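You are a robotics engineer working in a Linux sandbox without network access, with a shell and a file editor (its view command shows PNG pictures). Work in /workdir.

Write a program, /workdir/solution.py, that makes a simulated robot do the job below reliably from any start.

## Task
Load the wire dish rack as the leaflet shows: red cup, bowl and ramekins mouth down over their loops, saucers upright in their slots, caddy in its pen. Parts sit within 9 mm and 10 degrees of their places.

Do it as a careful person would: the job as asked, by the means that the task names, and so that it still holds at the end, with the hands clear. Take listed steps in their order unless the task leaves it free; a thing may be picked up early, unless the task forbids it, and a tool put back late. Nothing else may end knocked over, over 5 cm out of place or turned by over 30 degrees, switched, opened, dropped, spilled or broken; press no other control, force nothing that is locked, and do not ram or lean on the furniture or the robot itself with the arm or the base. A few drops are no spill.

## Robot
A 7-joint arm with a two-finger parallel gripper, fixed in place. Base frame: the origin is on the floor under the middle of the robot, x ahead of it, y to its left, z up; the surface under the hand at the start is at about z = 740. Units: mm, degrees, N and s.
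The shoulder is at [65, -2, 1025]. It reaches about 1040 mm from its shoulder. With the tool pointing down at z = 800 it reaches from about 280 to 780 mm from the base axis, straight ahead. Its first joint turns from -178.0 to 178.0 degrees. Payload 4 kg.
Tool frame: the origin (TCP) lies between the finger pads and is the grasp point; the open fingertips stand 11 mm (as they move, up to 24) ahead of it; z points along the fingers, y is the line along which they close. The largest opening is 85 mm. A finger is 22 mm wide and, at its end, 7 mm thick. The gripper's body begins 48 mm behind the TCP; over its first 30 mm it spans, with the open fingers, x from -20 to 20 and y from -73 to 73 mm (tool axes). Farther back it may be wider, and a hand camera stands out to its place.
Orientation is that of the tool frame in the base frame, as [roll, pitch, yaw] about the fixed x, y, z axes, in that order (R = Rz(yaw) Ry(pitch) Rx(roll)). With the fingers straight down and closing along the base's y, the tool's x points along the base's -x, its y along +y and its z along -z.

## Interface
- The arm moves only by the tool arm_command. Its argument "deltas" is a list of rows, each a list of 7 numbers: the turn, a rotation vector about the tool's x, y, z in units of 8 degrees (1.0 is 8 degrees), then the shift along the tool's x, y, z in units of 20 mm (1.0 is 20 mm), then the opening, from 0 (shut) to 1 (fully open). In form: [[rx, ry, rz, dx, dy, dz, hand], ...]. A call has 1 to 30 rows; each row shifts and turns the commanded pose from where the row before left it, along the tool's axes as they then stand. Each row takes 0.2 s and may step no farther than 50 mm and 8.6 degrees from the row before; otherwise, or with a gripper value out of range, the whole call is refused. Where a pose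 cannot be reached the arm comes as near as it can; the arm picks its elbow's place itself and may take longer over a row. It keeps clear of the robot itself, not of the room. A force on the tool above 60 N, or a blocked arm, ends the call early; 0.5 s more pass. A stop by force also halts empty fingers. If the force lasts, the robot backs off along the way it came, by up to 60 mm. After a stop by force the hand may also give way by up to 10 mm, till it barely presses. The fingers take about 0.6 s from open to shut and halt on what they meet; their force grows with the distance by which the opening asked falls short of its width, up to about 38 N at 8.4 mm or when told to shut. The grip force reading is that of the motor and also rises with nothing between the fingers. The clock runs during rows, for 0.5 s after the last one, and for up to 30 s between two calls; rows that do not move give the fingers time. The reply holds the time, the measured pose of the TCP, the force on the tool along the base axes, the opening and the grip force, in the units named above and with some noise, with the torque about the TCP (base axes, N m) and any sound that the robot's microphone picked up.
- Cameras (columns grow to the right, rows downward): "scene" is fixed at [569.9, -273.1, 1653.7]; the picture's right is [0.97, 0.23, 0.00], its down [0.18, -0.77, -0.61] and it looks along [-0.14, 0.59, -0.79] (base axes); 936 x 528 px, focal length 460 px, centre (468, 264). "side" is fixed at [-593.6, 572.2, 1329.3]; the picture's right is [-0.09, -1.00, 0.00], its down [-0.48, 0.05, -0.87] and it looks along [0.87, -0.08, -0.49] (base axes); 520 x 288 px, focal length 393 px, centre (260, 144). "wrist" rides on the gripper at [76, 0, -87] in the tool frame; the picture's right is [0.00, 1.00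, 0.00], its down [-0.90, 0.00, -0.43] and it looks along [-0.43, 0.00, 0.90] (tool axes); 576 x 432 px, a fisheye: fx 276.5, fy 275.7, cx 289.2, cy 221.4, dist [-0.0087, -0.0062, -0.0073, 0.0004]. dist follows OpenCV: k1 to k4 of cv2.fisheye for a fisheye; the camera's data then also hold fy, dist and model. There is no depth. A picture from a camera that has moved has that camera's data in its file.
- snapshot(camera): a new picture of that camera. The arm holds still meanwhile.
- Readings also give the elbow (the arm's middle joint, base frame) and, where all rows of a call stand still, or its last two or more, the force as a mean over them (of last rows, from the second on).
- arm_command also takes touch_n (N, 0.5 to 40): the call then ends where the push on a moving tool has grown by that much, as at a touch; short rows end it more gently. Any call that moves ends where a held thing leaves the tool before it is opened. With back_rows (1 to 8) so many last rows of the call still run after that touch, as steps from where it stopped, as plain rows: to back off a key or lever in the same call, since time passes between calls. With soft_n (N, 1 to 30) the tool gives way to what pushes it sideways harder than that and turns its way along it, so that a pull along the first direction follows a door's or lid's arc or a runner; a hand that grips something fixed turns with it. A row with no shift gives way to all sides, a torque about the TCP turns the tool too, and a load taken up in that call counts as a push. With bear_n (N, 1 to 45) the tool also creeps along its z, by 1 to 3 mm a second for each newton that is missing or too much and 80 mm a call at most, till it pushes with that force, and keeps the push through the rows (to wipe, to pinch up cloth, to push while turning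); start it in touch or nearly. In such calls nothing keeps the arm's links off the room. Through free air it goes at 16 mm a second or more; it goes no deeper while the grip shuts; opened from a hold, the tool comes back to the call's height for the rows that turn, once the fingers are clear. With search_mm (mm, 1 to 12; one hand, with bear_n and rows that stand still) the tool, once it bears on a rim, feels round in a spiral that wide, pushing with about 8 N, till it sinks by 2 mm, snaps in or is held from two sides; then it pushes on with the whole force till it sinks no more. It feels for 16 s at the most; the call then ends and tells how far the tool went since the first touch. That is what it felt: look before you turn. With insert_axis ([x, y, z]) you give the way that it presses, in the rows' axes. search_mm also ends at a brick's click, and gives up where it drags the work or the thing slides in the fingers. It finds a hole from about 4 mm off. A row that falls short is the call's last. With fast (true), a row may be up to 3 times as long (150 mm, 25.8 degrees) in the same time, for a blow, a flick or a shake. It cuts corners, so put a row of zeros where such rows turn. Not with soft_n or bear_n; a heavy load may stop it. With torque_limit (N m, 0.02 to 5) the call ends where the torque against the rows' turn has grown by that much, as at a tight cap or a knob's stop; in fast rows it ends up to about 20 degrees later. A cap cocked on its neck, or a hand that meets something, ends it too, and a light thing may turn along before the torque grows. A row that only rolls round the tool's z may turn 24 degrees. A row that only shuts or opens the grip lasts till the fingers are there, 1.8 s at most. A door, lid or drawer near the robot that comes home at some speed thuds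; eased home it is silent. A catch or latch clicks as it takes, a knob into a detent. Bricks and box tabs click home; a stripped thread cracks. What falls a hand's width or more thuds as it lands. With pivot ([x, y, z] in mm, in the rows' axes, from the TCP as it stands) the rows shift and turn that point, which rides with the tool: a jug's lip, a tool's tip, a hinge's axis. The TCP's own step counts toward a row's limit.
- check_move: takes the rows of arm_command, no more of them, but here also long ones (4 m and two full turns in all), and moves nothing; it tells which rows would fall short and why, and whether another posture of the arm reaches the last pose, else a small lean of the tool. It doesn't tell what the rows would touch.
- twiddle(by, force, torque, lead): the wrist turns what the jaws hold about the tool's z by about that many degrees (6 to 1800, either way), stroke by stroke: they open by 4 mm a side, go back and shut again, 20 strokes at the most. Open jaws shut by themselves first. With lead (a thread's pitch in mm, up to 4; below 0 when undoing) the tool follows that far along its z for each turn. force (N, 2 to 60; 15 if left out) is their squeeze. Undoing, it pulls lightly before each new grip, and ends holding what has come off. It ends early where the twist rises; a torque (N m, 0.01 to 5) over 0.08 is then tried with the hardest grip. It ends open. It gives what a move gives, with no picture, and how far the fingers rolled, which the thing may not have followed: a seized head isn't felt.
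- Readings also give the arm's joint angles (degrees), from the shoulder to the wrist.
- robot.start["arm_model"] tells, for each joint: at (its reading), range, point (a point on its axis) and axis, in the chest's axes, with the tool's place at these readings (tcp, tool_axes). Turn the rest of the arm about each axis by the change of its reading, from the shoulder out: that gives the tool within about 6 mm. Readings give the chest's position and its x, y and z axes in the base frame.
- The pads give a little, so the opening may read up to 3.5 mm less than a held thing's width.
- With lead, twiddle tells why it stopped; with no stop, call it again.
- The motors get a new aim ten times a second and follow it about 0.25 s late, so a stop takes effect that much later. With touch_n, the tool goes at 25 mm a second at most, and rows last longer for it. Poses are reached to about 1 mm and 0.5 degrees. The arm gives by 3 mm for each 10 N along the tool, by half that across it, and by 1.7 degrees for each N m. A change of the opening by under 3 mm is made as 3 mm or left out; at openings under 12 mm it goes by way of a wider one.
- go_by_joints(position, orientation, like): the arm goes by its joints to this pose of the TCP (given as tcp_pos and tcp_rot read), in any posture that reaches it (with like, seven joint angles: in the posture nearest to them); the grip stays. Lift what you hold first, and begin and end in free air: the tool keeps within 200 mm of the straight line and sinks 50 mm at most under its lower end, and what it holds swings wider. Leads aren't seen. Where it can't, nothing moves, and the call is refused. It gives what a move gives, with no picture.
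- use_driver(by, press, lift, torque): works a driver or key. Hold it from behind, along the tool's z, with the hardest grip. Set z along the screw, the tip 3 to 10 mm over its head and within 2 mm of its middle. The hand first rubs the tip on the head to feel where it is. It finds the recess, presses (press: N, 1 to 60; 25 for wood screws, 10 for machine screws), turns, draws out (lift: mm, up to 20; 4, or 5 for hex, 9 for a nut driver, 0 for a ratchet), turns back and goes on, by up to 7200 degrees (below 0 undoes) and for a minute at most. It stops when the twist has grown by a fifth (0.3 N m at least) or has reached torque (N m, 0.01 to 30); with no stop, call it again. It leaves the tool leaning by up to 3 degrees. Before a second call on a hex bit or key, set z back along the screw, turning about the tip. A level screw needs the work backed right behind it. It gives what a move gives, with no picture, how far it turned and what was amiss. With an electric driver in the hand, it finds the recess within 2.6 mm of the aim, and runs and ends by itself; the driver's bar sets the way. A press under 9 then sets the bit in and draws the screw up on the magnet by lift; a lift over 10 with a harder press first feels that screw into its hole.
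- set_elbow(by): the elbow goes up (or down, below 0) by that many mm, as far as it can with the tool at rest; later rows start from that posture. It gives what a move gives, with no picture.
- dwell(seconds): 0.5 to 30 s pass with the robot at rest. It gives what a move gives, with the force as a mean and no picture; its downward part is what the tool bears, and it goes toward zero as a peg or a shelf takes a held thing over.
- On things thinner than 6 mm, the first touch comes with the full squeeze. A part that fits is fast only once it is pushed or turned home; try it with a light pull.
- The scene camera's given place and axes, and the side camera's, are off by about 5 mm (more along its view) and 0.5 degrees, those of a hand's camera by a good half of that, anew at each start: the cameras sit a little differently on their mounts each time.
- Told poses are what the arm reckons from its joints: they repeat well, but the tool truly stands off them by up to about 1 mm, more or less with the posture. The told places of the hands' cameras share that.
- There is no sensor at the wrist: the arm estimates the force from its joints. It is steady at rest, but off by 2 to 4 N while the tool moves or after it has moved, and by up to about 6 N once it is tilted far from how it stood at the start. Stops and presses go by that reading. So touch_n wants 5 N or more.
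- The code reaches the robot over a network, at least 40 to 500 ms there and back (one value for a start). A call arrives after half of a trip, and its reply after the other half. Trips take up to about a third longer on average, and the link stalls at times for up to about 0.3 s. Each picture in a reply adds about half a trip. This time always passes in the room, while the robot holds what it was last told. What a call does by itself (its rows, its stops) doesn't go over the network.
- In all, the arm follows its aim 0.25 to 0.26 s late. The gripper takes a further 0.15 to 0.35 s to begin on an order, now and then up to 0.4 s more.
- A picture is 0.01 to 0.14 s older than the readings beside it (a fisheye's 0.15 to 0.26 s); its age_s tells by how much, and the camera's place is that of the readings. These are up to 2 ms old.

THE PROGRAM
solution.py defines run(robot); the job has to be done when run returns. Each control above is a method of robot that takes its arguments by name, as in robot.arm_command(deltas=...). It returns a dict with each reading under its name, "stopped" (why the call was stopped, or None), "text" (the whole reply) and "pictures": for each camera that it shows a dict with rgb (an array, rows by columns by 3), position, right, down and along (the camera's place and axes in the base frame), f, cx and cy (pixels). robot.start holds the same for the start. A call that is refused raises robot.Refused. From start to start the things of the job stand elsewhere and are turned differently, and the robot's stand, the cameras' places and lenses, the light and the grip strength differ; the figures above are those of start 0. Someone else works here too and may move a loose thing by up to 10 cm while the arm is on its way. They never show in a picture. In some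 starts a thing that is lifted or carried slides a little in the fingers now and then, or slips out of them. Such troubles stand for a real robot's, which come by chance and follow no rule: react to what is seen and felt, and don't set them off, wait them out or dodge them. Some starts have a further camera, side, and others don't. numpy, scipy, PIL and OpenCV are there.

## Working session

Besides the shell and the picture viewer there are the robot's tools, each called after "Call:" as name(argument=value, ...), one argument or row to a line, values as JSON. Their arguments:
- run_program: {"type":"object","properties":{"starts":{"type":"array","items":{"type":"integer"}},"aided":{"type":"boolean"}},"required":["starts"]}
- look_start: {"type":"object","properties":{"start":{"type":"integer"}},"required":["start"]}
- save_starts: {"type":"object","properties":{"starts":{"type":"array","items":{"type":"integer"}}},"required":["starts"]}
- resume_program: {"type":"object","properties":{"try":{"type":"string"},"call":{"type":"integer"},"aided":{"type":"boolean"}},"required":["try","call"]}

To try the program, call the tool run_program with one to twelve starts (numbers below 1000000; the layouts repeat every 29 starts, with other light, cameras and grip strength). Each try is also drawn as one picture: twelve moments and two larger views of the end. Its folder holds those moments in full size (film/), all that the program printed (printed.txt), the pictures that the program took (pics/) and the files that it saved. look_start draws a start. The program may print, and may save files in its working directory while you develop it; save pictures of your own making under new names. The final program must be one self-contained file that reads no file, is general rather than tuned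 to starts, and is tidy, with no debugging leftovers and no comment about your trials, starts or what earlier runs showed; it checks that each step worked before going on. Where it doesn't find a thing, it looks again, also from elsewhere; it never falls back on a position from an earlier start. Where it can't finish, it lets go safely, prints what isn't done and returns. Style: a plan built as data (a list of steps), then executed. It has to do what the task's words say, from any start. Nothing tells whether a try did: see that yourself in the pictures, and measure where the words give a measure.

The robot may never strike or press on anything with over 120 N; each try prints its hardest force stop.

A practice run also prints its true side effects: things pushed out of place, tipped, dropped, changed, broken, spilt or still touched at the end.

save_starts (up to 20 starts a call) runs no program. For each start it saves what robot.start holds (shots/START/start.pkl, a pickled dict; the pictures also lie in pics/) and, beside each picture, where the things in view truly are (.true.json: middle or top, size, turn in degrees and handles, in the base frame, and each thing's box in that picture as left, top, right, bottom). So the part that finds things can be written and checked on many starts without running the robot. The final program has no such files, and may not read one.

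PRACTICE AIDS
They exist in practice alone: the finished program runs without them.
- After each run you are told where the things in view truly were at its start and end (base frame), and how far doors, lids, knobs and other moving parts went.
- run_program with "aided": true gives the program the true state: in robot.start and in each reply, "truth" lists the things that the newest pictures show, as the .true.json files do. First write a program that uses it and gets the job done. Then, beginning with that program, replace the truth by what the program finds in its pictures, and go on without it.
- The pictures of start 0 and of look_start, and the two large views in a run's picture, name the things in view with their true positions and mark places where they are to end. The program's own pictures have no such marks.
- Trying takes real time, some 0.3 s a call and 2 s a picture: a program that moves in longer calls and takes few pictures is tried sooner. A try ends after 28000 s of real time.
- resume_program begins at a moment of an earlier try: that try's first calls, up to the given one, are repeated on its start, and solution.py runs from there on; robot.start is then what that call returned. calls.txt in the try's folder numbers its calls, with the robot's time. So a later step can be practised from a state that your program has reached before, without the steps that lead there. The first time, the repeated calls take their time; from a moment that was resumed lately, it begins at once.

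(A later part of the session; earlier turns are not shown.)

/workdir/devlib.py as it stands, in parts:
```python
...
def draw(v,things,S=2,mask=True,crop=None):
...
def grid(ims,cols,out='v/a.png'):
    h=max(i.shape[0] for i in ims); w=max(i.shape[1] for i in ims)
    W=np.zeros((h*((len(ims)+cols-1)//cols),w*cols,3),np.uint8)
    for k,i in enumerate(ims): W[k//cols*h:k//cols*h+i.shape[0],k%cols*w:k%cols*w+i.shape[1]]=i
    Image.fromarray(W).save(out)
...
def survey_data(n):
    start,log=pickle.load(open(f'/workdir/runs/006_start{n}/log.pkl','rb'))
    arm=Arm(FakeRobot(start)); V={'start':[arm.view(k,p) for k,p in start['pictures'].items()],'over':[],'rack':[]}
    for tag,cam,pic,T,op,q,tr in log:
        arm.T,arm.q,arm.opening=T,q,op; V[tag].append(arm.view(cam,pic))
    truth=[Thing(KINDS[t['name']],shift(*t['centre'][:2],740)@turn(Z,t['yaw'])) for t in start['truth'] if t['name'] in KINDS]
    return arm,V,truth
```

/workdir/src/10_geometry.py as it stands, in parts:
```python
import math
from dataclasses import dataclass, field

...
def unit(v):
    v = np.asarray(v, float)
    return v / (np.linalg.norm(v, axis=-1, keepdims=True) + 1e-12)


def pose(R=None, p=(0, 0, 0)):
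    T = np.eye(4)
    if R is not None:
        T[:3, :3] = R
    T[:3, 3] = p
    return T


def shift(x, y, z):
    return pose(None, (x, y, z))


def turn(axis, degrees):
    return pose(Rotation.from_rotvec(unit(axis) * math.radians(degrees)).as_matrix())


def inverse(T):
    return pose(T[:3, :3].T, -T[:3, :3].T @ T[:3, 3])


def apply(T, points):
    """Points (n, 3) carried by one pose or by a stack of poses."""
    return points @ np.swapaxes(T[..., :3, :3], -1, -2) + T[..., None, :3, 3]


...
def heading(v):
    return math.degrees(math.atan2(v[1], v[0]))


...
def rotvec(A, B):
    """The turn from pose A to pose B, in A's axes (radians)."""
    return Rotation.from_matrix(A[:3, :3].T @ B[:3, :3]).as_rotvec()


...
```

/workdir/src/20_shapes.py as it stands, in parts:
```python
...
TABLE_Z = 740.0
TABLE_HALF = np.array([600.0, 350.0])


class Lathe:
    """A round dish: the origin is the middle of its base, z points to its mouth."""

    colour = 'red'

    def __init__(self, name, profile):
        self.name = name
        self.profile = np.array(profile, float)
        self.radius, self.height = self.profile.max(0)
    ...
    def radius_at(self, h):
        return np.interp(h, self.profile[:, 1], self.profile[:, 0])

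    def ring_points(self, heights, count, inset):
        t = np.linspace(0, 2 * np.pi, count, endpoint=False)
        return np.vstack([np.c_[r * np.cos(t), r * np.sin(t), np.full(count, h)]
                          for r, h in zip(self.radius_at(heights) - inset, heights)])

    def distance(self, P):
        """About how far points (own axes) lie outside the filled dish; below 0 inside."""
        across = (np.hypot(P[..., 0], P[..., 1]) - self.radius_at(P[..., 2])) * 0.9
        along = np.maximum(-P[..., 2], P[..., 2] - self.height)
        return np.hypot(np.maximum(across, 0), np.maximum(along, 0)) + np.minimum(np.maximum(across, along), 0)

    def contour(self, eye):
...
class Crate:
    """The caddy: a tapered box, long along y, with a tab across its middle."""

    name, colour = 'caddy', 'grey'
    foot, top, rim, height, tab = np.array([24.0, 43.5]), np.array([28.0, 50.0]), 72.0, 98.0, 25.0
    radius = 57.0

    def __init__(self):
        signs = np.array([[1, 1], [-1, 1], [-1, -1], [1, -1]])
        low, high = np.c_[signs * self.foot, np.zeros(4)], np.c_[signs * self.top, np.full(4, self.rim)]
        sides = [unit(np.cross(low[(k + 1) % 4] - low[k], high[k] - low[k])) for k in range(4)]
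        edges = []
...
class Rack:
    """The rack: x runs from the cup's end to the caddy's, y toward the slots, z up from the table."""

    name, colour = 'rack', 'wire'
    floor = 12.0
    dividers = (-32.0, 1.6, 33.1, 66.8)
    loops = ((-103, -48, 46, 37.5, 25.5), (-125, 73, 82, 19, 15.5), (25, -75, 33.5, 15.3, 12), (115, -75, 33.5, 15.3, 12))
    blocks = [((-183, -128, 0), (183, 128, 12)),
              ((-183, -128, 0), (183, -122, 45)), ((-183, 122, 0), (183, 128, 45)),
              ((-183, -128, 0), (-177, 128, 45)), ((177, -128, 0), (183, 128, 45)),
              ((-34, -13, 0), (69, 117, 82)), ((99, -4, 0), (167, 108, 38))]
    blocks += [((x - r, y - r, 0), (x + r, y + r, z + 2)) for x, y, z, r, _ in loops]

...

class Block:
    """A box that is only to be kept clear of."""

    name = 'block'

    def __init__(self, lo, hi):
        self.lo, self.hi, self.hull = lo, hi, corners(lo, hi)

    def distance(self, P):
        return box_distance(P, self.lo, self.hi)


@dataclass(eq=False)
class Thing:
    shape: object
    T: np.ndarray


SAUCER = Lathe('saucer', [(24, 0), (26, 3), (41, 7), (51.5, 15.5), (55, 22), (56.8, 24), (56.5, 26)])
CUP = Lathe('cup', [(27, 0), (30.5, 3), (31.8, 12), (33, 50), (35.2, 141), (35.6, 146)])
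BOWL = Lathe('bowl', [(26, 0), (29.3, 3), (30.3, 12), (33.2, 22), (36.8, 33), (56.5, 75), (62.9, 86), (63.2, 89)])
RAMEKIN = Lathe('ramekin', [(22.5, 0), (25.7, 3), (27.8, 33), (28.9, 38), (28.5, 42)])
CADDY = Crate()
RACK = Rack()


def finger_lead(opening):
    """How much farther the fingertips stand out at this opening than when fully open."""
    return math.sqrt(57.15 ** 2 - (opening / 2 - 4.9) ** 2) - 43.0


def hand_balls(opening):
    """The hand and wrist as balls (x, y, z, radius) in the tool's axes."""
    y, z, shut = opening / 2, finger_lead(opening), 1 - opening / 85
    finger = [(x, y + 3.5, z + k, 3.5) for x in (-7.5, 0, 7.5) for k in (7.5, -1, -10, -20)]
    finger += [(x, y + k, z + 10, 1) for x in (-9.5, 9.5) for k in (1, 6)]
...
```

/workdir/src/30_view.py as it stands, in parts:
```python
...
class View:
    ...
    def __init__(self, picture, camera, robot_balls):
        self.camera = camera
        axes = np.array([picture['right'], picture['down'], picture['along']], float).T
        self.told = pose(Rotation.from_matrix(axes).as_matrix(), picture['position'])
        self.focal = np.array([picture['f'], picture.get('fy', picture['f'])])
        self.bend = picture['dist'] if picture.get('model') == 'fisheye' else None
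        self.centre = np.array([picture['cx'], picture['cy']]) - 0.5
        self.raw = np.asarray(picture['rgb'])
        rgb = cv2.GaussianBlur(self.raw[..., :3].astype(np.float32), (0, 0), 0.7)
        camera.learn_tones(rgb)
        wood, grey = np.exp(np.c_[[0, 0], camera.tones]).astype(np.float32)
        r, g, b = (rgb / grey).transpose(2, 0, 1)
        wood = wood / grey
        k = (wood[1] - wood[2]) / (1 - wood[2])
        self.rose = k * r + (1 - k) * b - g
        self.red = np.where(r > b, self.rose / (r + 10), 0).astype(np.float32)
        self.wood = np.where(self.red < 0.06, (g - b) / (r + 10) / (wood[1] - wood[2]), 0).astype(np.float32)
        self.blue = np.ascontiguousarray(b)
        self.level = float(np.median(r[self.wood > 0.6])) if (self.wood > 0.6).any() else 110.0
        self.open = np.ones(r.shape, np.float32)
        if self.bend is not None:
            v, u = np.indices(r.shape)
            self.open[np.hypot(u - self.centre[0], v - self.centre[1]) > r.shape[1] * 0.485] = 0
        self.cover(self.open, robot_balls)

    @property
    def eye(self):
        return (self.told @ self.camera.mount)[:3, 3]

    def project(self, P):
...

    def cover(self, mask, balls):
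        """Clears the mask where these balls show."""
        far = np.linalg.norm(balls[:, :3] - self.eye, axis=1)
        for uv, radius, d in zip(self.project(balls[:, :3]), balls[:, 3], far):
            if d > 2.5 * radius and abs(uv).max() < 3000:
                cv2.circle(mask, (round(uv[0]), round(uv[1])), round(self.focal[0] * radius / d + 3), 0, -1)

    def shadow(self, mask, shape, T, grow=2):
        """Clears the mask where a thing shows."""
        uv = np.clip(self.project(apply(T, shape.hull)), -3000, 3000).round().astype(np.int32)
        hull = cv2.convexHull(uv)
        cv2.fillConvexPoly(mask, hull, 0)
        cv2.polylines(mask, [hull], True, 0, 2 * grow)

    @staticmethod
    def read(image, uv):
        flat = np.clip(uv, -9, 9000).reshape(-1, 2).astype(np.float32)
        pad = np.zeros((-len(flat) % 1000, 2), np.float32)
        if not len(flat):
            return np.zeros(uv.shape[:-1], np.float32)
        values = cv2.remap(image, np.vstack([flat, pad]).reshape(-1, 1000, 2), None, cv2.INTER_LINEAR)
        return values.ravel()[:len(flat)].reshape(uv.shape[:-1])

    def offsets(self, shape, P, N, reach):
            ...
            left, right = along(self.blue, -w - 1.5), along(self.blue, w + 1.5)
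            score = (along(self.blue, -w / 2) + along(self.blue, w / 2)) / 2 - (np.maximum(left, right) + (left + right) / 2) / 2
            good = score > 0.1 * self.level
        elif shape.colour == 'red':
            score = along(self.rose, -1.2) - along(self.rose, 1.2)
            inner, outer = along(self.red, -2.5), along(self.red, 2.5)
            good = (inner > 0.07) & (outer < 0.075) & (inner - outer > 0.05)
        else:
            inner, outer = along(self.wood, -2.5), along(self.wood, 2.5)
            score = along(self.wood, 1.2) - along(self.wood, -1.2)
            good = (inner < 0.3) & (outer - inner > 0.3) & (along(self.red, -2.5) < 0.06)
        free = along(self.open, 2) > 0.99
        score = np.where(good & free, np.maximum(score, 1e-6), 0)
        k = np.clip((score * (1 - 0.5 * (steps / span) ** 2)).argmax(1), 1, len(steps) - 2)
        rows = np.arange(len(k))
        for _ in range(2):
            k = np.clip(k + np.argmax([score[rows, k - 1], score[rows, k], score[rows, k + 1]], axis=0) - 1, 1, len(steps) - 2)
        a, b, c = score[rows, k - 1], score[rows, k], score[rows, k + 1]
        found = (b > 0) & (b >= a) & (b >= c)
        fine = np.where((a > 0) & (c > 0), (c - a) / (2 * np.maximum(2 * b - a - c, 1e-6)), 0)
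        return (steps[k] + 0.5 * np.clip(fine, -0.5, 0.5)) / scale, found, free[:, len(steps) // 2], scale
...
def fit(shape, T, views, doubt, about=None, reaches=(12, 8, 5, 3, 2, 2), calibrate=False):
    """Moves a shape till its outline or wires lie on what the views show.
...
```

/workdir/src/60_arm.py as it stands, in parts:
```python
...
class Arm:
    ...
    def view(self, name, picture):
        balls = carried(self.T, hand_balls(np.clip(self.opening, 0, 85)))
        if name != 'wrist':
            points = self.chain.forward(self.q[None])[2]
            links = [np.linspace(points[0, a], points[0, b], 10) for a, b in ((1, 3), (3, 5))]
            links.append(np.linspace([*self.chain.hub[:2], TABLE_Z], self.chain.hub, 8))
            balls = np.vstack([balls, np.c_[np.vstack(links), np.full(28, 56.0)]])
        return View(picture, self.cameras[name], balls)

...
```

View /workdir/v/a.png

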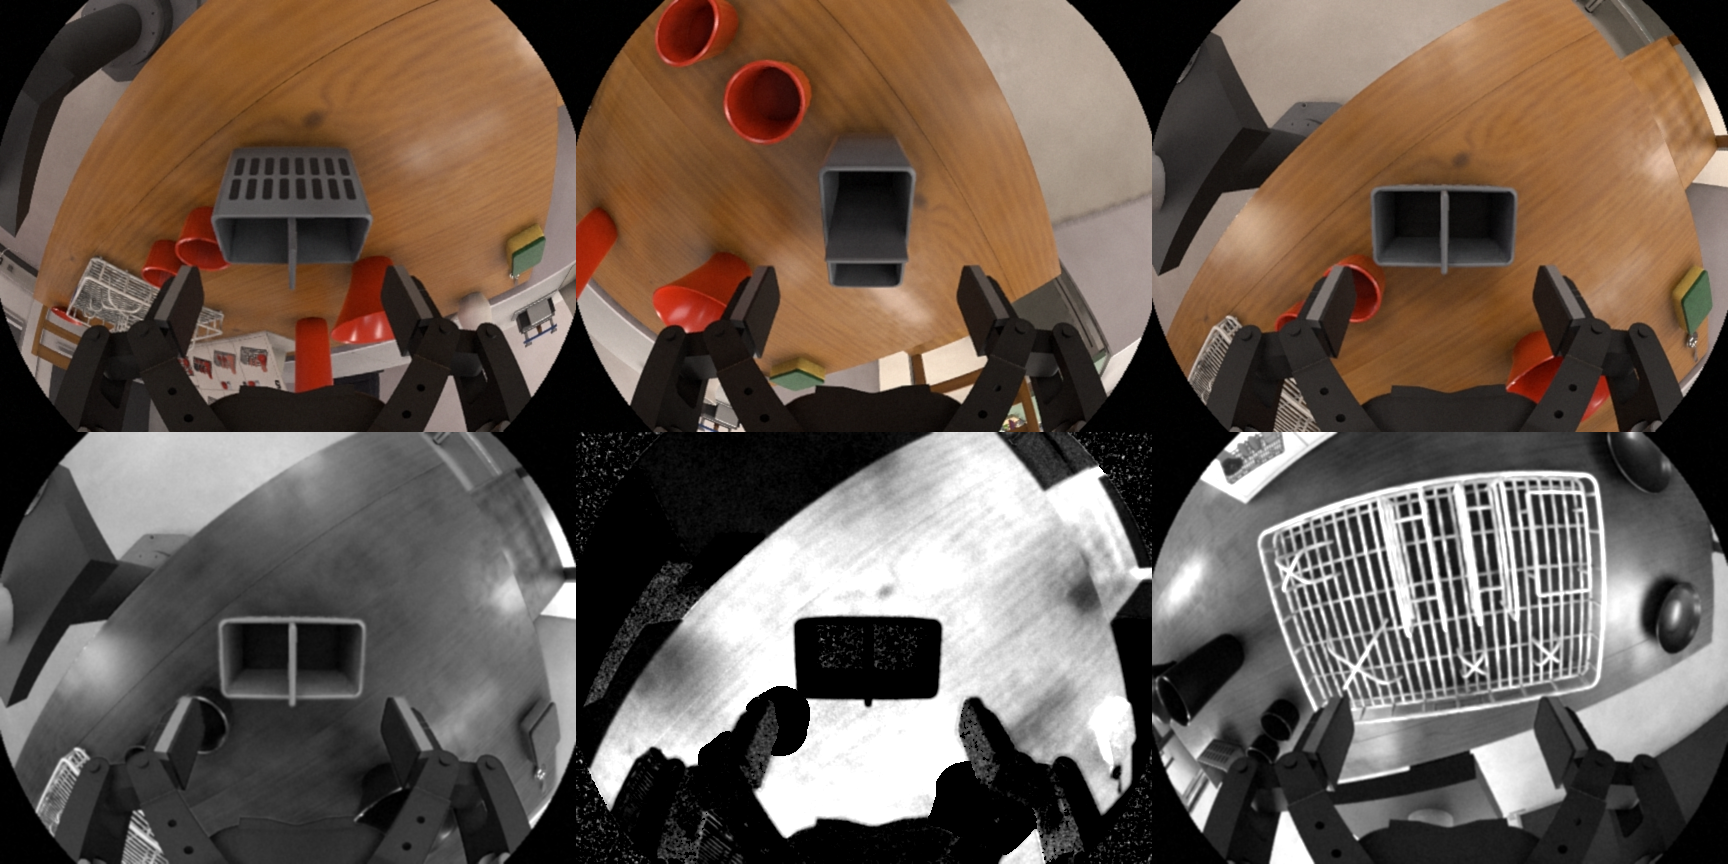

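```bash
cd /workdir; cat > t1.py <<'E'
from devlib import *
ims=[]
for n in (0,8,22,9,1,23):
    arm,V,truth=survey_data(n)
    for v in (V['over'][0] if n in (0,8,22) else V['over'][4],V['start'][0]):
        im=v.raw.copy()
        for x in range(-200,201,100):
            cv2.polylines(im,[v.project(np.linspace((x,-300,740),(x,300,740),20)).astype(np.int32)],False,(0,255,0) if x else (255,0,0))
        for y in range(-300,301,100):
            cv2.polylines(im,[v.project(np.linspace((-200,y,740),(200,y,740),20)).astype(np.int32)],False,(0,255,0) if y else (255,0,0))
        if im.shape[1]>600: im=cv2.resize(im,(766,432))
        else: im=im[:,:300]
        ims.append(im)
grid([np.hstack(ims[k:k+2]) for k in range(0,12,2)],2)
E
python3 t1.py
```

```text
(no output)
```

View /workdir/v/a.png

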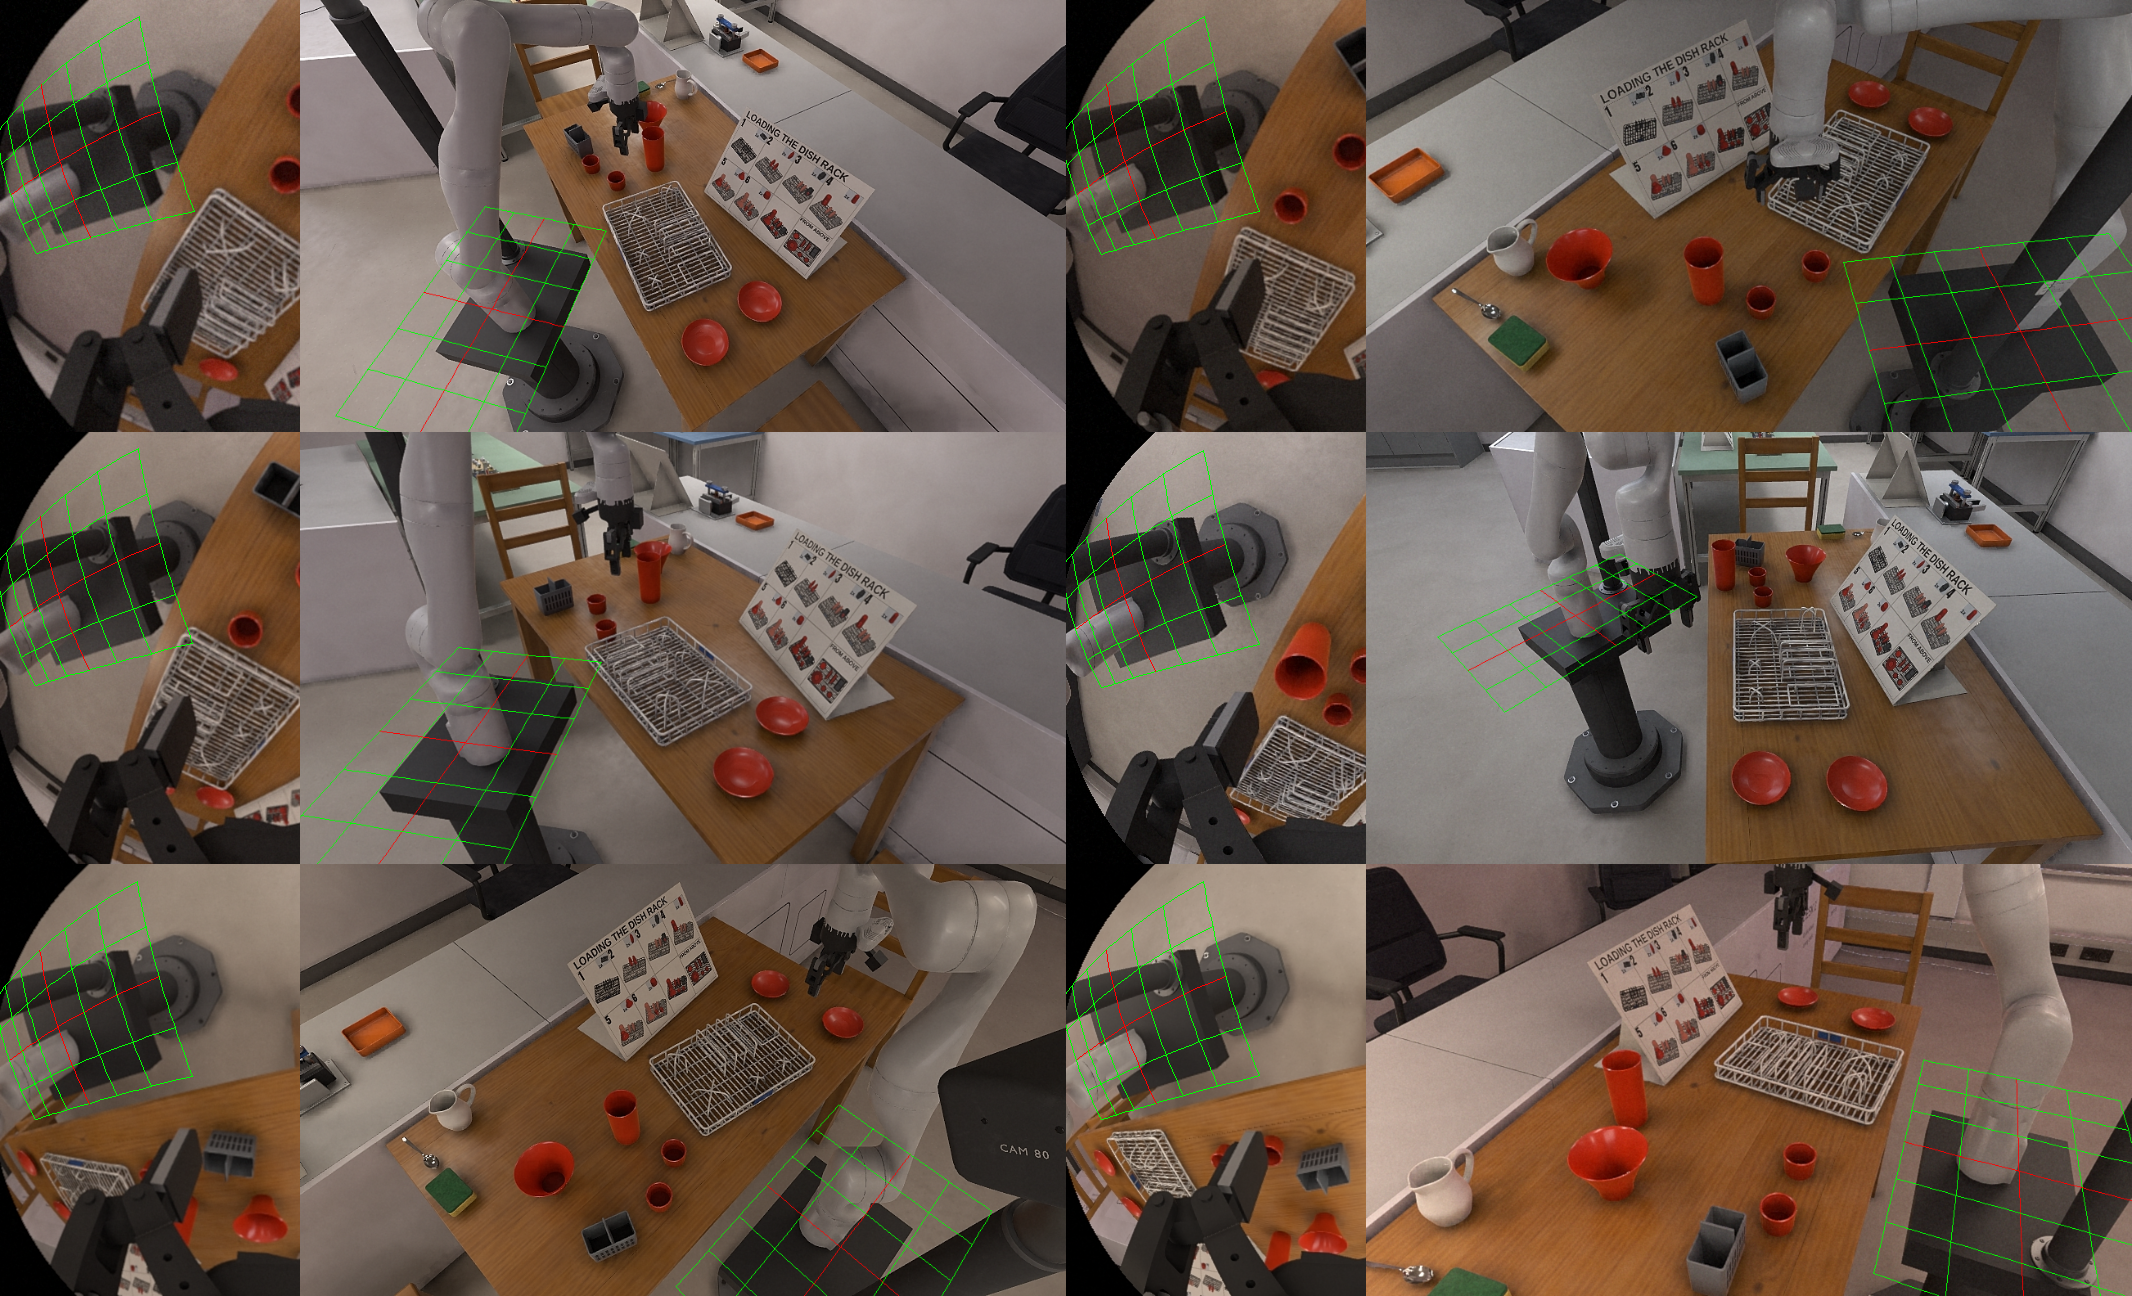

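```bash
cd /workdir; cat > t1.py <<'E'
from devlib import *
ims=[]
M=Lathe('m',[(27,0),(27,900)])
def ring(im,v,c,r,hs):
    for h in hs:
        t=np.linspace(0,6.29,30); P=np.c_[c[0]+r*np.cos(t),c[1]+r*np.sin(t),np.full(30,h)]
        u=v.project(P)
        if abs(u).max()<3000: cv2.polylines(im,[u.astype(np.int32)],True,(0,255,0))
for n in (0,8,9,4,14,24):
    arm,V,truth=survey_data(n)
    for v in (V['over'][0] if n in (0,8,22) else V['over'][3],V['start'][0]):
        im=np.clip(v.raw*1.6,0,255).astype(np.uint8)
        ring(im,v,(-55,180),27,range(740,1700,100))
        if im.shape[1]>600: im=cv2.resize(im,(766,432))
        else: im=im[:,:300]
        ims.append(im)
grid([np.hstack(ims[k:k+2]) for k in range(0,12,2)],2)
E
python3 t1.py
```

```text
(no output)
```

View /workdir/v/a.png

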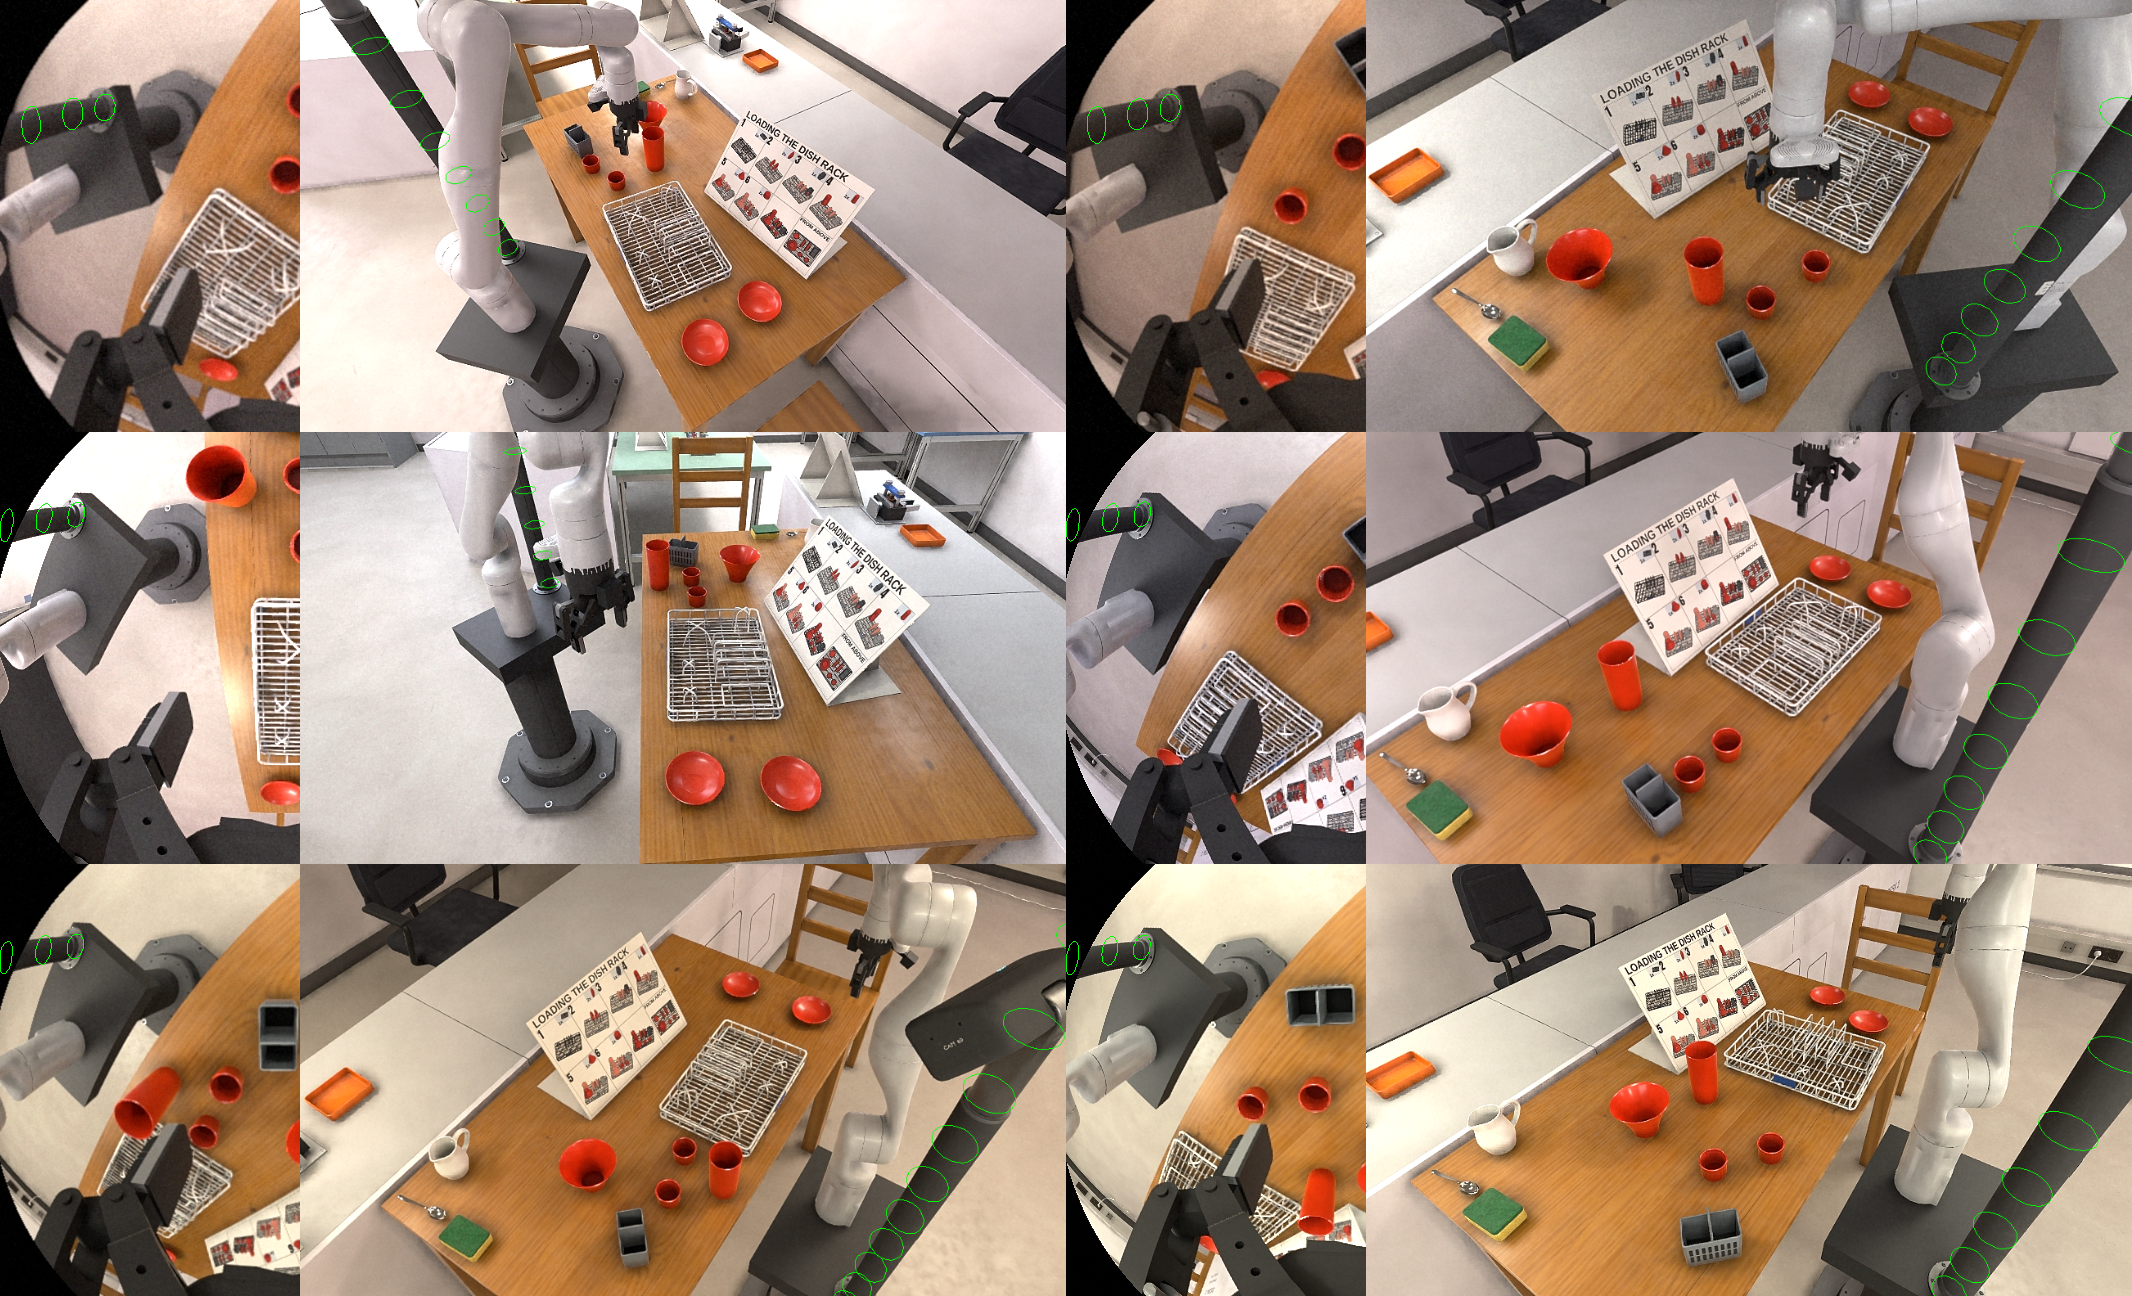

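```bash
cd /workdir; python3 - <<'E'
import re
p='src/20_shapes.py'; s=open(p).read()
a=s.index('class Block:'); b=s.index('@dataclass(eq=False)')
s=s[:a]+'''class Prism:
    """An upright convex prism that is only to be kept clear of."""

    name = 'obstacle'

    def __init__(self, points, low, high):
        outline = cv2.convexHull(np.asarray(points, np.float32))[:, 0].astype(float)
        self.normals = unit((np.roll(outline, -1, axis=0) - outline)[:, ::-1] * [1, -1])
        self.normals = np.vstack([self.normals, circle(1, 16)])
        self.limits = (outline @ self.normals.T).max(0)
        self.low, self.high = low, high
        self.hull = np.array([[*p, z] for p in outline for z in (low, high)])

    def distance(self, P):
        return join((P[..., :2] @ self.normals.T - self.limits).max(-1), np.maximum(self.low - P[..., 2], P[..., 2] - self.high))


'''+s[b:]
s=s.replace('''        across = (np.hypot(P[..., 0], P[..., 1]) - self.radius_at(P[..., 2])) * 0.9
        along = np.maximum(-P[..., 2], P[..., 2] - self.height)
        return np.hypot(np.maximum(across, 0), np.maximum(along, 0)) + np.minimum(np.maximum(across, along), 0)
''','''        across = (np.hypot(P[..., 0], P[..., 1]) - self.radius_at(P[..., 2])) * 0.9
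        return join(across, np.maximum(-P[..., 2], P[..., 2] - self.height))
''')
s=s.replace('''class Lathe:''','''def circle(radius, count):
    t = np.arange(count) * 2 * np.pi / count
    return radius * np.c_[np.cos(t), np.sin(t)]


def join(across, along):
    """The distance to a body from the distances to its side and to its ends; below 0 inside."""
    return np.hypot(np.maximum(across, 0), np.maximum(along, 0)) + np.minimum(np.maximum(across, along), 0)


class Lathe:''')
s=s.replace('''        t = np.linspace(0, 2 * np.pi, count, endpoint=False)
        return np.vstack([np.c_[r * np.cos(t), r * np.sin(t), np.full(count, h)]
                          for r, h in zip(self.radius_at(heights) - inset, heights)])
''','''        return np.vstack([np.c_[circle(self.radius_at(h) - inset, count), np.full(count, h)] for h in heights])
''')
s=s.replace('np.array([600.0, 350.0])','np.array([600.0, 370.0])')
s=s.replace('''RACK = Rack()
''','''RACK = Rack()
MAST = np.array([-55.0, 180.0])
STAND = [Thing(Prism(MAST + circle(radius, 16), low, high), np.eye(4)) for radius, low, high in ((28, 700, 1400), (85, 1400, 1600))]
''')
s=s.replace('''@dataclass(eq=False)
class Thing:
    shape: object
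    T: np.ndarray
''','''@dataclass(eq=False)
class Thing:
    shape: object
    T: np.ndarray

    @property
    def middle(self):
        return apply(self.T, np.array([[0, 0, self.shape.height / 2]]))[0]


def resting(shape, lie):
    """A shape's pose as it rests at the origin: mouth 'up', mouth 'down', or on its 'side' with its x upward."""
    if lie == 'side':
        (r0, h0), (r1, h1) = shape.profile[[1, -2]]
        R = turn(Y, math.degrees(math.atan2(r1 - r0, h1 - h0)) - 90)
    else:
        R = turn(Y, 180 if lie == 'down' else 0)
    return shift(-R[0, 2] * shape.height / 2, 0, -apply(R, shape.hull)[:, 2].min()) @ R


def lie_of(T):
    return 'up' if T[2, 2] > 0.7 else 'down' if T[2, 2] < -0.7 else 'side'
''')
open(p,'w').write(s)

p='src/30_view.py'; s=open(p).read()
s=s.replace('''        self.open = np.ones(r.shape, np.float32)
''','''        self.slate = 1 - np.clip(np.max([self.wood, self.red / 0.15, (b / self.level - 0.8) / 0.4], axis=0), 0, 1)
        self.inside = {'red': (self.red > 0.07).astype(np.float32), 'slate': (self.slate > 0.6).astype(np.float32)}
        self.open = np.ones(r.shape, np.float32)
''')
s=s.replace('''            inner, outer = along(self.wood, -2.5), along(self.wood, 2.5)
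            score = along(self.wood, 1.2) - along(self.wood, -1.2)
            good = (inner < 0.3) & (outer - inner > 0.3) & (along(self.red, -2.5) < 0.06)
        free = along(self.open, 2) > 0.99
''','''            score = along(self.slate, -1.2) - along(self.slate, 1.2)
            inner = np.minimum(along(self.slate, -2.5), along(self.slate, -4.5))
            good = (inner > 0.6) & (inner - along(self.slate, 2) > 0.3)
        free = along(self.open, 2) > 0.99
''')
s=s.replace('''    def shadow(self, mask, shape, T, grow=2):
        """Clears the mask where a thing shows."""
        uv = np.clip(self.project(apply(T, shape.hull)), -3000, 3000).round().astype(np.int32)
        hull = cv2.convexHull(uv)
        cv2.fillConvexPoly(mask, hull, 0)
        cv2.polylines(mask, [hull], True, 0, 2 * grow)
''','''    def without(self, things):
        """The same view, with the places where these things show counted as hidden."""
        view = copy.copy(self)
        view.open = self.open.copy()
        for thing in things:
            outline = cv2.convexHull(np.clip(self.project(apply(thing.T, thing.shape.hull)), -3000, 3000).round().astype(np.int32))
            cv2.fillConvexPoly(view.open, outline, 0)
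            cv2.polylines(view.open, [outline], True, 0, 4)
        return view
''')
s=s.replace('''        self.cover(self.open, robot_balls)
''','''        self.cover(robot_balls)
''').replace('''    def cover(self, mask, balls):
        """Clears the mask where these balls show."""''','''    def cover(self, balls):
        """Counts the places where these balls show as hidden."""''').replace("cv2.circle(mask,","cv2.circle(self.open,")
open(p,'w').write(s)
p='src/10_geometry.py'; s=open(p).read()
s=s.replace('import math\n','import copy\nimport math\n'); open(p,'w').write(s)
p='src/20_shapes.py'; s=open(p).read()
s=s.replace("name, colour = 'caddy', 'grey'","name, colour = 'caddy', 'slate'"); open(p,'w').write(s)
p='src/60_arm.py'; s=open(p).read()
s=s.replace('''            balls = np.vstack([balls, np.c_[np.vstack(links), np.full(28, 56.0)]])
''','''            mast = [(*MAST, z, 32 if z < 1400 else 70) for z in range(720, 1520, 30)]
            balls = np.vstack([balls, mast, np.c_[np.vstack(links), np.full(28, 56.0)]])
'''); open(p,'w').write(s)
E
cat > src/65_find.py <<'E'


# ---------------------------------------------------------------- finding things

def lattice(half, step):
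    """Level points round the origin, as rows (along y) by columns (along x) by 3."""
    x, y = np.meshgrid(*(np.arange(-(h // step), h // step + 1) * step for h in half))
    return np.dstack([x, y, np.zeros(x.shape)]).astype(float)


def spread(views, image, P):
    """What each view's image shows at these points (0 where hidden), and how freely it sees them."""
    uv = [view.project(P) for view in views]
    seen = np.array([view.read(view.open, u) for view, u in zip(views, uv)])
    return seen * np.array([view.read(image(view), u) for view, u in zip(views, uv)]), seen


def is_wood(view):
    return ((view.wood > 0.35) & (view.wood < 1.6)).astype(np.float32)


def ridges(view):
    """How much each pixel stands out as part of a thin bright line."""
    return np.minimum(1, cv2.morphologyEx(view.blue, cv2.MORPH_TOPHAT, np.ones((7, 7), np.uint8)) / view.level)


def find_table(views):
    """The pose of the table's top, with x along its length."""
    best, cells = (-1, None), lattice((1100, 900), 20)
    for yaw in range(0, 180, 3):
        frame = shift(400, 100, TABLE_Z) @ turn(Z, yaw)
        wood, seen = spread(views, is_wood, apply(frame, cells))
        share = (wood.sum(0) + 0.05) / (seen.sum(0) + 0.2)
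        score = cv2.boxFilter(share, -1, tuple(int(h / 10) for h in TABLE_HALF), borderType=cv2.BORDER_CONSTANT)
        if score.max() > best[0]:
            best = (score.max(), frame @ shift(*cells.reshape(-1, 3)[score.argmax()]))
    return best[1]


def find_rack(views, table):
    """The rack's pose, from its rim and then from its fittings, or None."""
    cells = lattice(TABLE_HALF + 120, 4)
    lines, seen = spread(views, ridges, apply(table, cells) + [0, 0, RACK.rim])
    lines = cv2.GaussianBlur((lines.sum(0) / (seen.sum(0) + 0.1)).astype(np.float32), (0, 0), 0.8)
    best = (-np.inf, None)
    for yaw in np.arange(0, 180, 1.5):
        stencil = np.zeros((125, 125), np.float32)
        for grow, weight in (((1, 1, 1), 1), ((1.08, 1.11, 1), -1)):
            u, v, _ = np.round(apply(turn(Z, yaw), RACK.points[RACK.frame] * grow) / 4 + 62).astype(int).T
            np.add.at(stencil, (v, u), weight)
        score = cv2.matchTemplate(lines, stencil, cv2.TM_CCORR)
        row, column = np.unravel_index(score.argmax(), score.shape)
        if score.max() > best[0]:
            best = (score.max(), table @ shift(*cells[row + 62, column + 62]) @ turn(Z, yaw))
    fits = [fit(RACK, best[1] @ turn(Z, yaw), views, [4, 4, 0.5, 0, 0, 0.02], reaches=(5, 4, 3, 2)) for yaw in (0, 180)]
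    print('   rack', [round(f[1], 2) for f in fits])
    T, support, _ = max(fits, key=lambda f: f[1])
    return T if support > 0.4 else None


def filled(shape, poses, views):
    """For each pose, how much of the shape shows in its colour, in the view that agrees least."""
    colour, seen = spread(views, lambda view: view.inside[shape.colour], apply(poses, shape.core))
    share = (colour.sum(2) + 2) / (seen.sum(2) + 2)
    return np.where(seen.mean(2).max(0) > 0.4, 0.7 * share.min(0) + 0.3 * colour.sum((0, 2)) / (seen.sum((0, 2)) + 1e-3), 0)


def slack(shape, lie, mm):
    """The doubt about a thing that rests on the table."""
    return [mm, mm, 0.4, 0, 0, 0.3 if lie == 'side' or shape is CADDY else 0]


def find_part(shape, lies, views, spots):
    """The best pose for a shape that rests at one of these spots, or None."""
    best = (0.5, None)
    for lie in lies:
        rest = resting(shape, lie)
        colour, seen = spread(views, lambda view: view.inside[shape.colour], spots + Thing(shape, rest).middle)
        near = spots[colour.sum(0) > np.maximum(0.5, 0.6 * seen.sum(0))]
        yaws = range(0, 360, 15) if lie == 'side' else range(0, 180, 15) if shape is CADDY else (0,)
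        poses = np.tile(np.array([turn(Z, yaw) @ rest for yaw in yaws]), (len(near), 1, 1))
        poses[:, :3, 3] += np.repeat(near, len(yaws), axis=0)
        score = np.concatenate([np.zeros(0)] + [filled(shape, poses[k:k + 4000], views) for k in range(0, len(poses), 4000)])
        for _ in range(5):
            if not len(score) or score.max() < 0.7:
                break
            first = poses[score.argmax()]
            score[(np.linalg.norm(poses[:, :3, 3] - first[:3, 3], axis=1) < 25) & (poses[:, :3, 0] @ first[:3, 0] > 0.8)] = 0
            T, support, visible = fit(shape, first, views, slack(shape, lie, 15), about=pose(None, Thing(shape, first).middle))
            full = filled(shape, T[None], views)[0]
            print('   ', shape.name, lie, T[:3, 3].round(), round(support, 2), round(visible, 2), round(full, 2))
            if support > best[0] and full > 0.8:
                best = (support, T)
    return best[1]


def find_clutter(views, table, known):
    """Whatever else hides the table's top, as prisms: the broad leaflet is tall, the rest is low."""
    cells = apply(table, lattice(TABLE_HALF - 25, 6))
    wood, seen = spread([view.without(known) for view in views], is_wood, cells)
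    hidden = (wood.max(0) < 0.5) & (seen.max(0) > 0.9)
    for thing in known:
        hidden &= thing.shape.distance(apply(inverse(thing.T), cells + [0, 0, 15])) > 18
    count, labels = cv2.connectedComponents(cv2.morphologyEx(hidden.astype(np.uint8), cv2.MORPH_OPEN, np.ones((4, 4), np.uint8)))
    patches = [cells[labels == k][:, :2] for k in range(1, count)]
    return [Thing(Prism(p, TABLE_Z, TABLE_Z + (275 if len(p) > 600 else 120)), np.eye(4)) for p in patches]
E
sed -i "s/^    floor = 12.0/    floor, rim = 12.0, 42.0/" src/20_shapes.py
cat > t1.py <<'E'
from devlib import *
import time
ims=[]
for n in map(int,sys.argv[1:]):
    arm,V,truth=survey_data(n); t=time.time(); print('==',n)
    table=find_table(V['start']+V['over']); W=V['over'][:5]
    R=find_rack(W,table); allv=V['start']+V['over']+V['rack']
    R,s,vis=fit(RACK,R,W+V['rack'],[3,3,.3,0,0,.02],reaches=(5,4,3,2,2),calibrate=True)
    fixed=[v for v in allv if not v.camera.on_hand]
    R,s2,vis=fit(RACK,R,fixed,[0]*6,reaches=(12,10,8,6,4,3,3),calibrate=True)
    print('rack err',R[:3,3]-truth[0].T[:3,3],heading(R[:3,0])-heading(truth[0].T[:3,0]),s,s2,[(c.mount[:3,3],np.degrees(rotvec(np.eye(4),c.mount))) for c in arm.cameras.values()])
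    spots=apply(table,lattice(TABLE_HALF,8)).reshape(-1,3); rack=Thing(RACK,R); known=[]
    for shape in (BOWL,CUP,SAUCER,SAUCER,RAMEKIN,RAMEKIN,CADDY):
        T=find_part(shape,['up'],[v.without(known+([rack] if shape is CADDY else [])) for v in allv],spots)
        if T is None: print('MISSING',shape.name); continue
        known.append(Thing(shape,T)); tr=min((x for x in truth if x.shape is shape),key=lambda x:np.linalg.norm(x.T[:3,3]-T[:3,3]))
        print(shape.name,T[:3,3]-tr.T[:3,3],(heading(T[:3,0])-heading(tr.T[:3,0])+90)%180-90 if shape is CADDY else '')
    cl=find_clutter(W+V['rack'],table,known+[rack]); print(len(cl),time.time()-t)
    v=V['over'][5]; im=draw(v,[(k.shape,k.T) for k in known],S=1,mask=False)
    for c in cl: cv2.polylines(im,[v.project(c.shape.hull[::2]).astype(np.int32)],True,(0,0,255) if c.shape.high>1000 else (0,255,255),2)
    ims.append(im[:,100:800])
grid(ims,3)
E
python3 t1.py 0 1 
```

```text
== 0
   rack [np.float64(0.81), np.float64(0.74)]
rack err [ 0.06 -1.34  1.04] -0.4063773544772715 0.8588803434090503 0.683579335793358 [(array([ -1.03,  -1.61, -11.01]), array([ 0.19, -0.16,  0.12])), (array([-3.36, -0.32,  3.81]), array([ 0.29,  0.17, -0.12])), (array([-0.67,  0.17, -5.67]), array([ 0.11, -0.08,  0.06]))]
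    bowl up [187. 787. 740.] 0.66 0.37 0.97
    bowl up [189. 796. 740.] 0.32 0.38 0.94
    bowl up [256. 611. 740.] 0.24 0.5 0.73
    bowl up [180. 793. 740.] 0.34 0.37 0.94
bowl [ 1.23 -0.12  0.02] 
    cup up [257. 608. 740.] 0.85 0.47 0.97
cup [ 0.11 -0.7   0.41] 
    saucer up [661. 174. 740.] 0.92 0.59 0.98
    saucer up [546.  38. 741.] 0.91 0.61 0.81
    saucer up [673. 170. 740.] 0.15 0.58 0.94
saucer [-0.51 -1.22  0.21] 
    saucer up [546.  38. 741.] 0.91 0.61 0.81
saucer [-0.32 -0.91  0.53] 
    ramekin up [ 50. 545. 739.] 0.84 0.45 0.99
    ramekin up [160. 490. 740.] 0.87 0.59 0.99
ramekin [ 0.17 -0.99 -0.06] 
    ramekin up [ 50. 545. 739.] 0.84 0.45 0.99
ramekin [ 0.27  0.66 -0.63] 
    caddy up [-315.  687.  740.] 0.02 0.17 0.96
    caddy up [-312.  688.  740.] 0.09 0.18 0.84
    caddy up [-288.  713.  740.] 0.04 0.17 0.92
    caddy up [-292.  710.  740.] 0.01 0.17 0.9
    caddy up [-310.  695.  740.] 0.0 0.17 0.88
MISSING caddy
4 2.7245728969573975
== 1
   rack [np.float64(0.76), np.float64(0.67)]
rack err [-0.5   0.86  0.57] -0.10672417889972508 0.8375399361022364 0.8065805658056581 [(array([-0.31,  0.92,  5.66]), array([-0.21, -0.04,  0.59])), (array([-2.18,  0.03,  0.19]), array([ 0.03,  0.37, -0.02])), (array([-0.9 ,  0.08,  0.68]), array([-0.13, -0.07,  0.17]))]
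    bowl up [560. 339. 740.] 0.88 0.53 1.0
    bowl up [561. 338. 740.] 0.87 0.54 1.0
    bowl up [565. 341. 740.] 0.36 0.53 0.94
    bowl up [608. 360. 740.] 0.03 0.53 0.71
bowl [-0.03  0.98  0.42] 
    cup up [530. 138. 741.] 0.99 0.58 0.88
cup [-0.42  1.65  1.35] 
    saucer up [ 579. -495.  740.] 0.94 0.66 0.95
    saucer up [ 582. -496.  740.] 0.58 0.64 0.95
    saucer up [ 337. -513.  740.] 0.96 0.71 0.67
saucer [-0.26  1.58 -0.44] 
    saucer up [ 337. -513.  740.] 0.96 0.71 0.67
MISSING saucer
    ramekin up [402. 104. 741.] 0.99 0.68 1.0
    ramekin up [352. 202. 741.] 0.94 0.55 0.94
    ramekin up [ 323. -549.  740.] 0.07 0.69 0.74
    ramekin up [ 309. -525.  740.] 0.14 0.7 0.74
    ramekin up [ 361. -534.  740.] 0.15 0.75 0.55
ramekin [-0.58  0.78  1.  ] 
    ramekin up [352. 202. 741.] 0.95 0.54 0.94
    ramekin up [ 323. -549.  740.] 0.07 0.69 0.74
    ramekin up [ 309. -525.  740.] 0.14 0.7 0.74
    ramekin up [ 361. -534.  740.] 0.15 0.75 0.55
    ramekin up [ 305. -504.  740.] 0.2 0.7 0.63
ramekin [-0.14  0.56  0.99] 
    caddy up [362. 334. 741.] 0.73 0.51 0.81
    caddy up [372. 356. 740.] 0.28 0.54 0.62
    caddy up [357. 339. 740.] 0.36 0.48 0.71
caddy [-0.33  1.87  0.62] 1.9121378438765646
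3 3.2831523418426514
```

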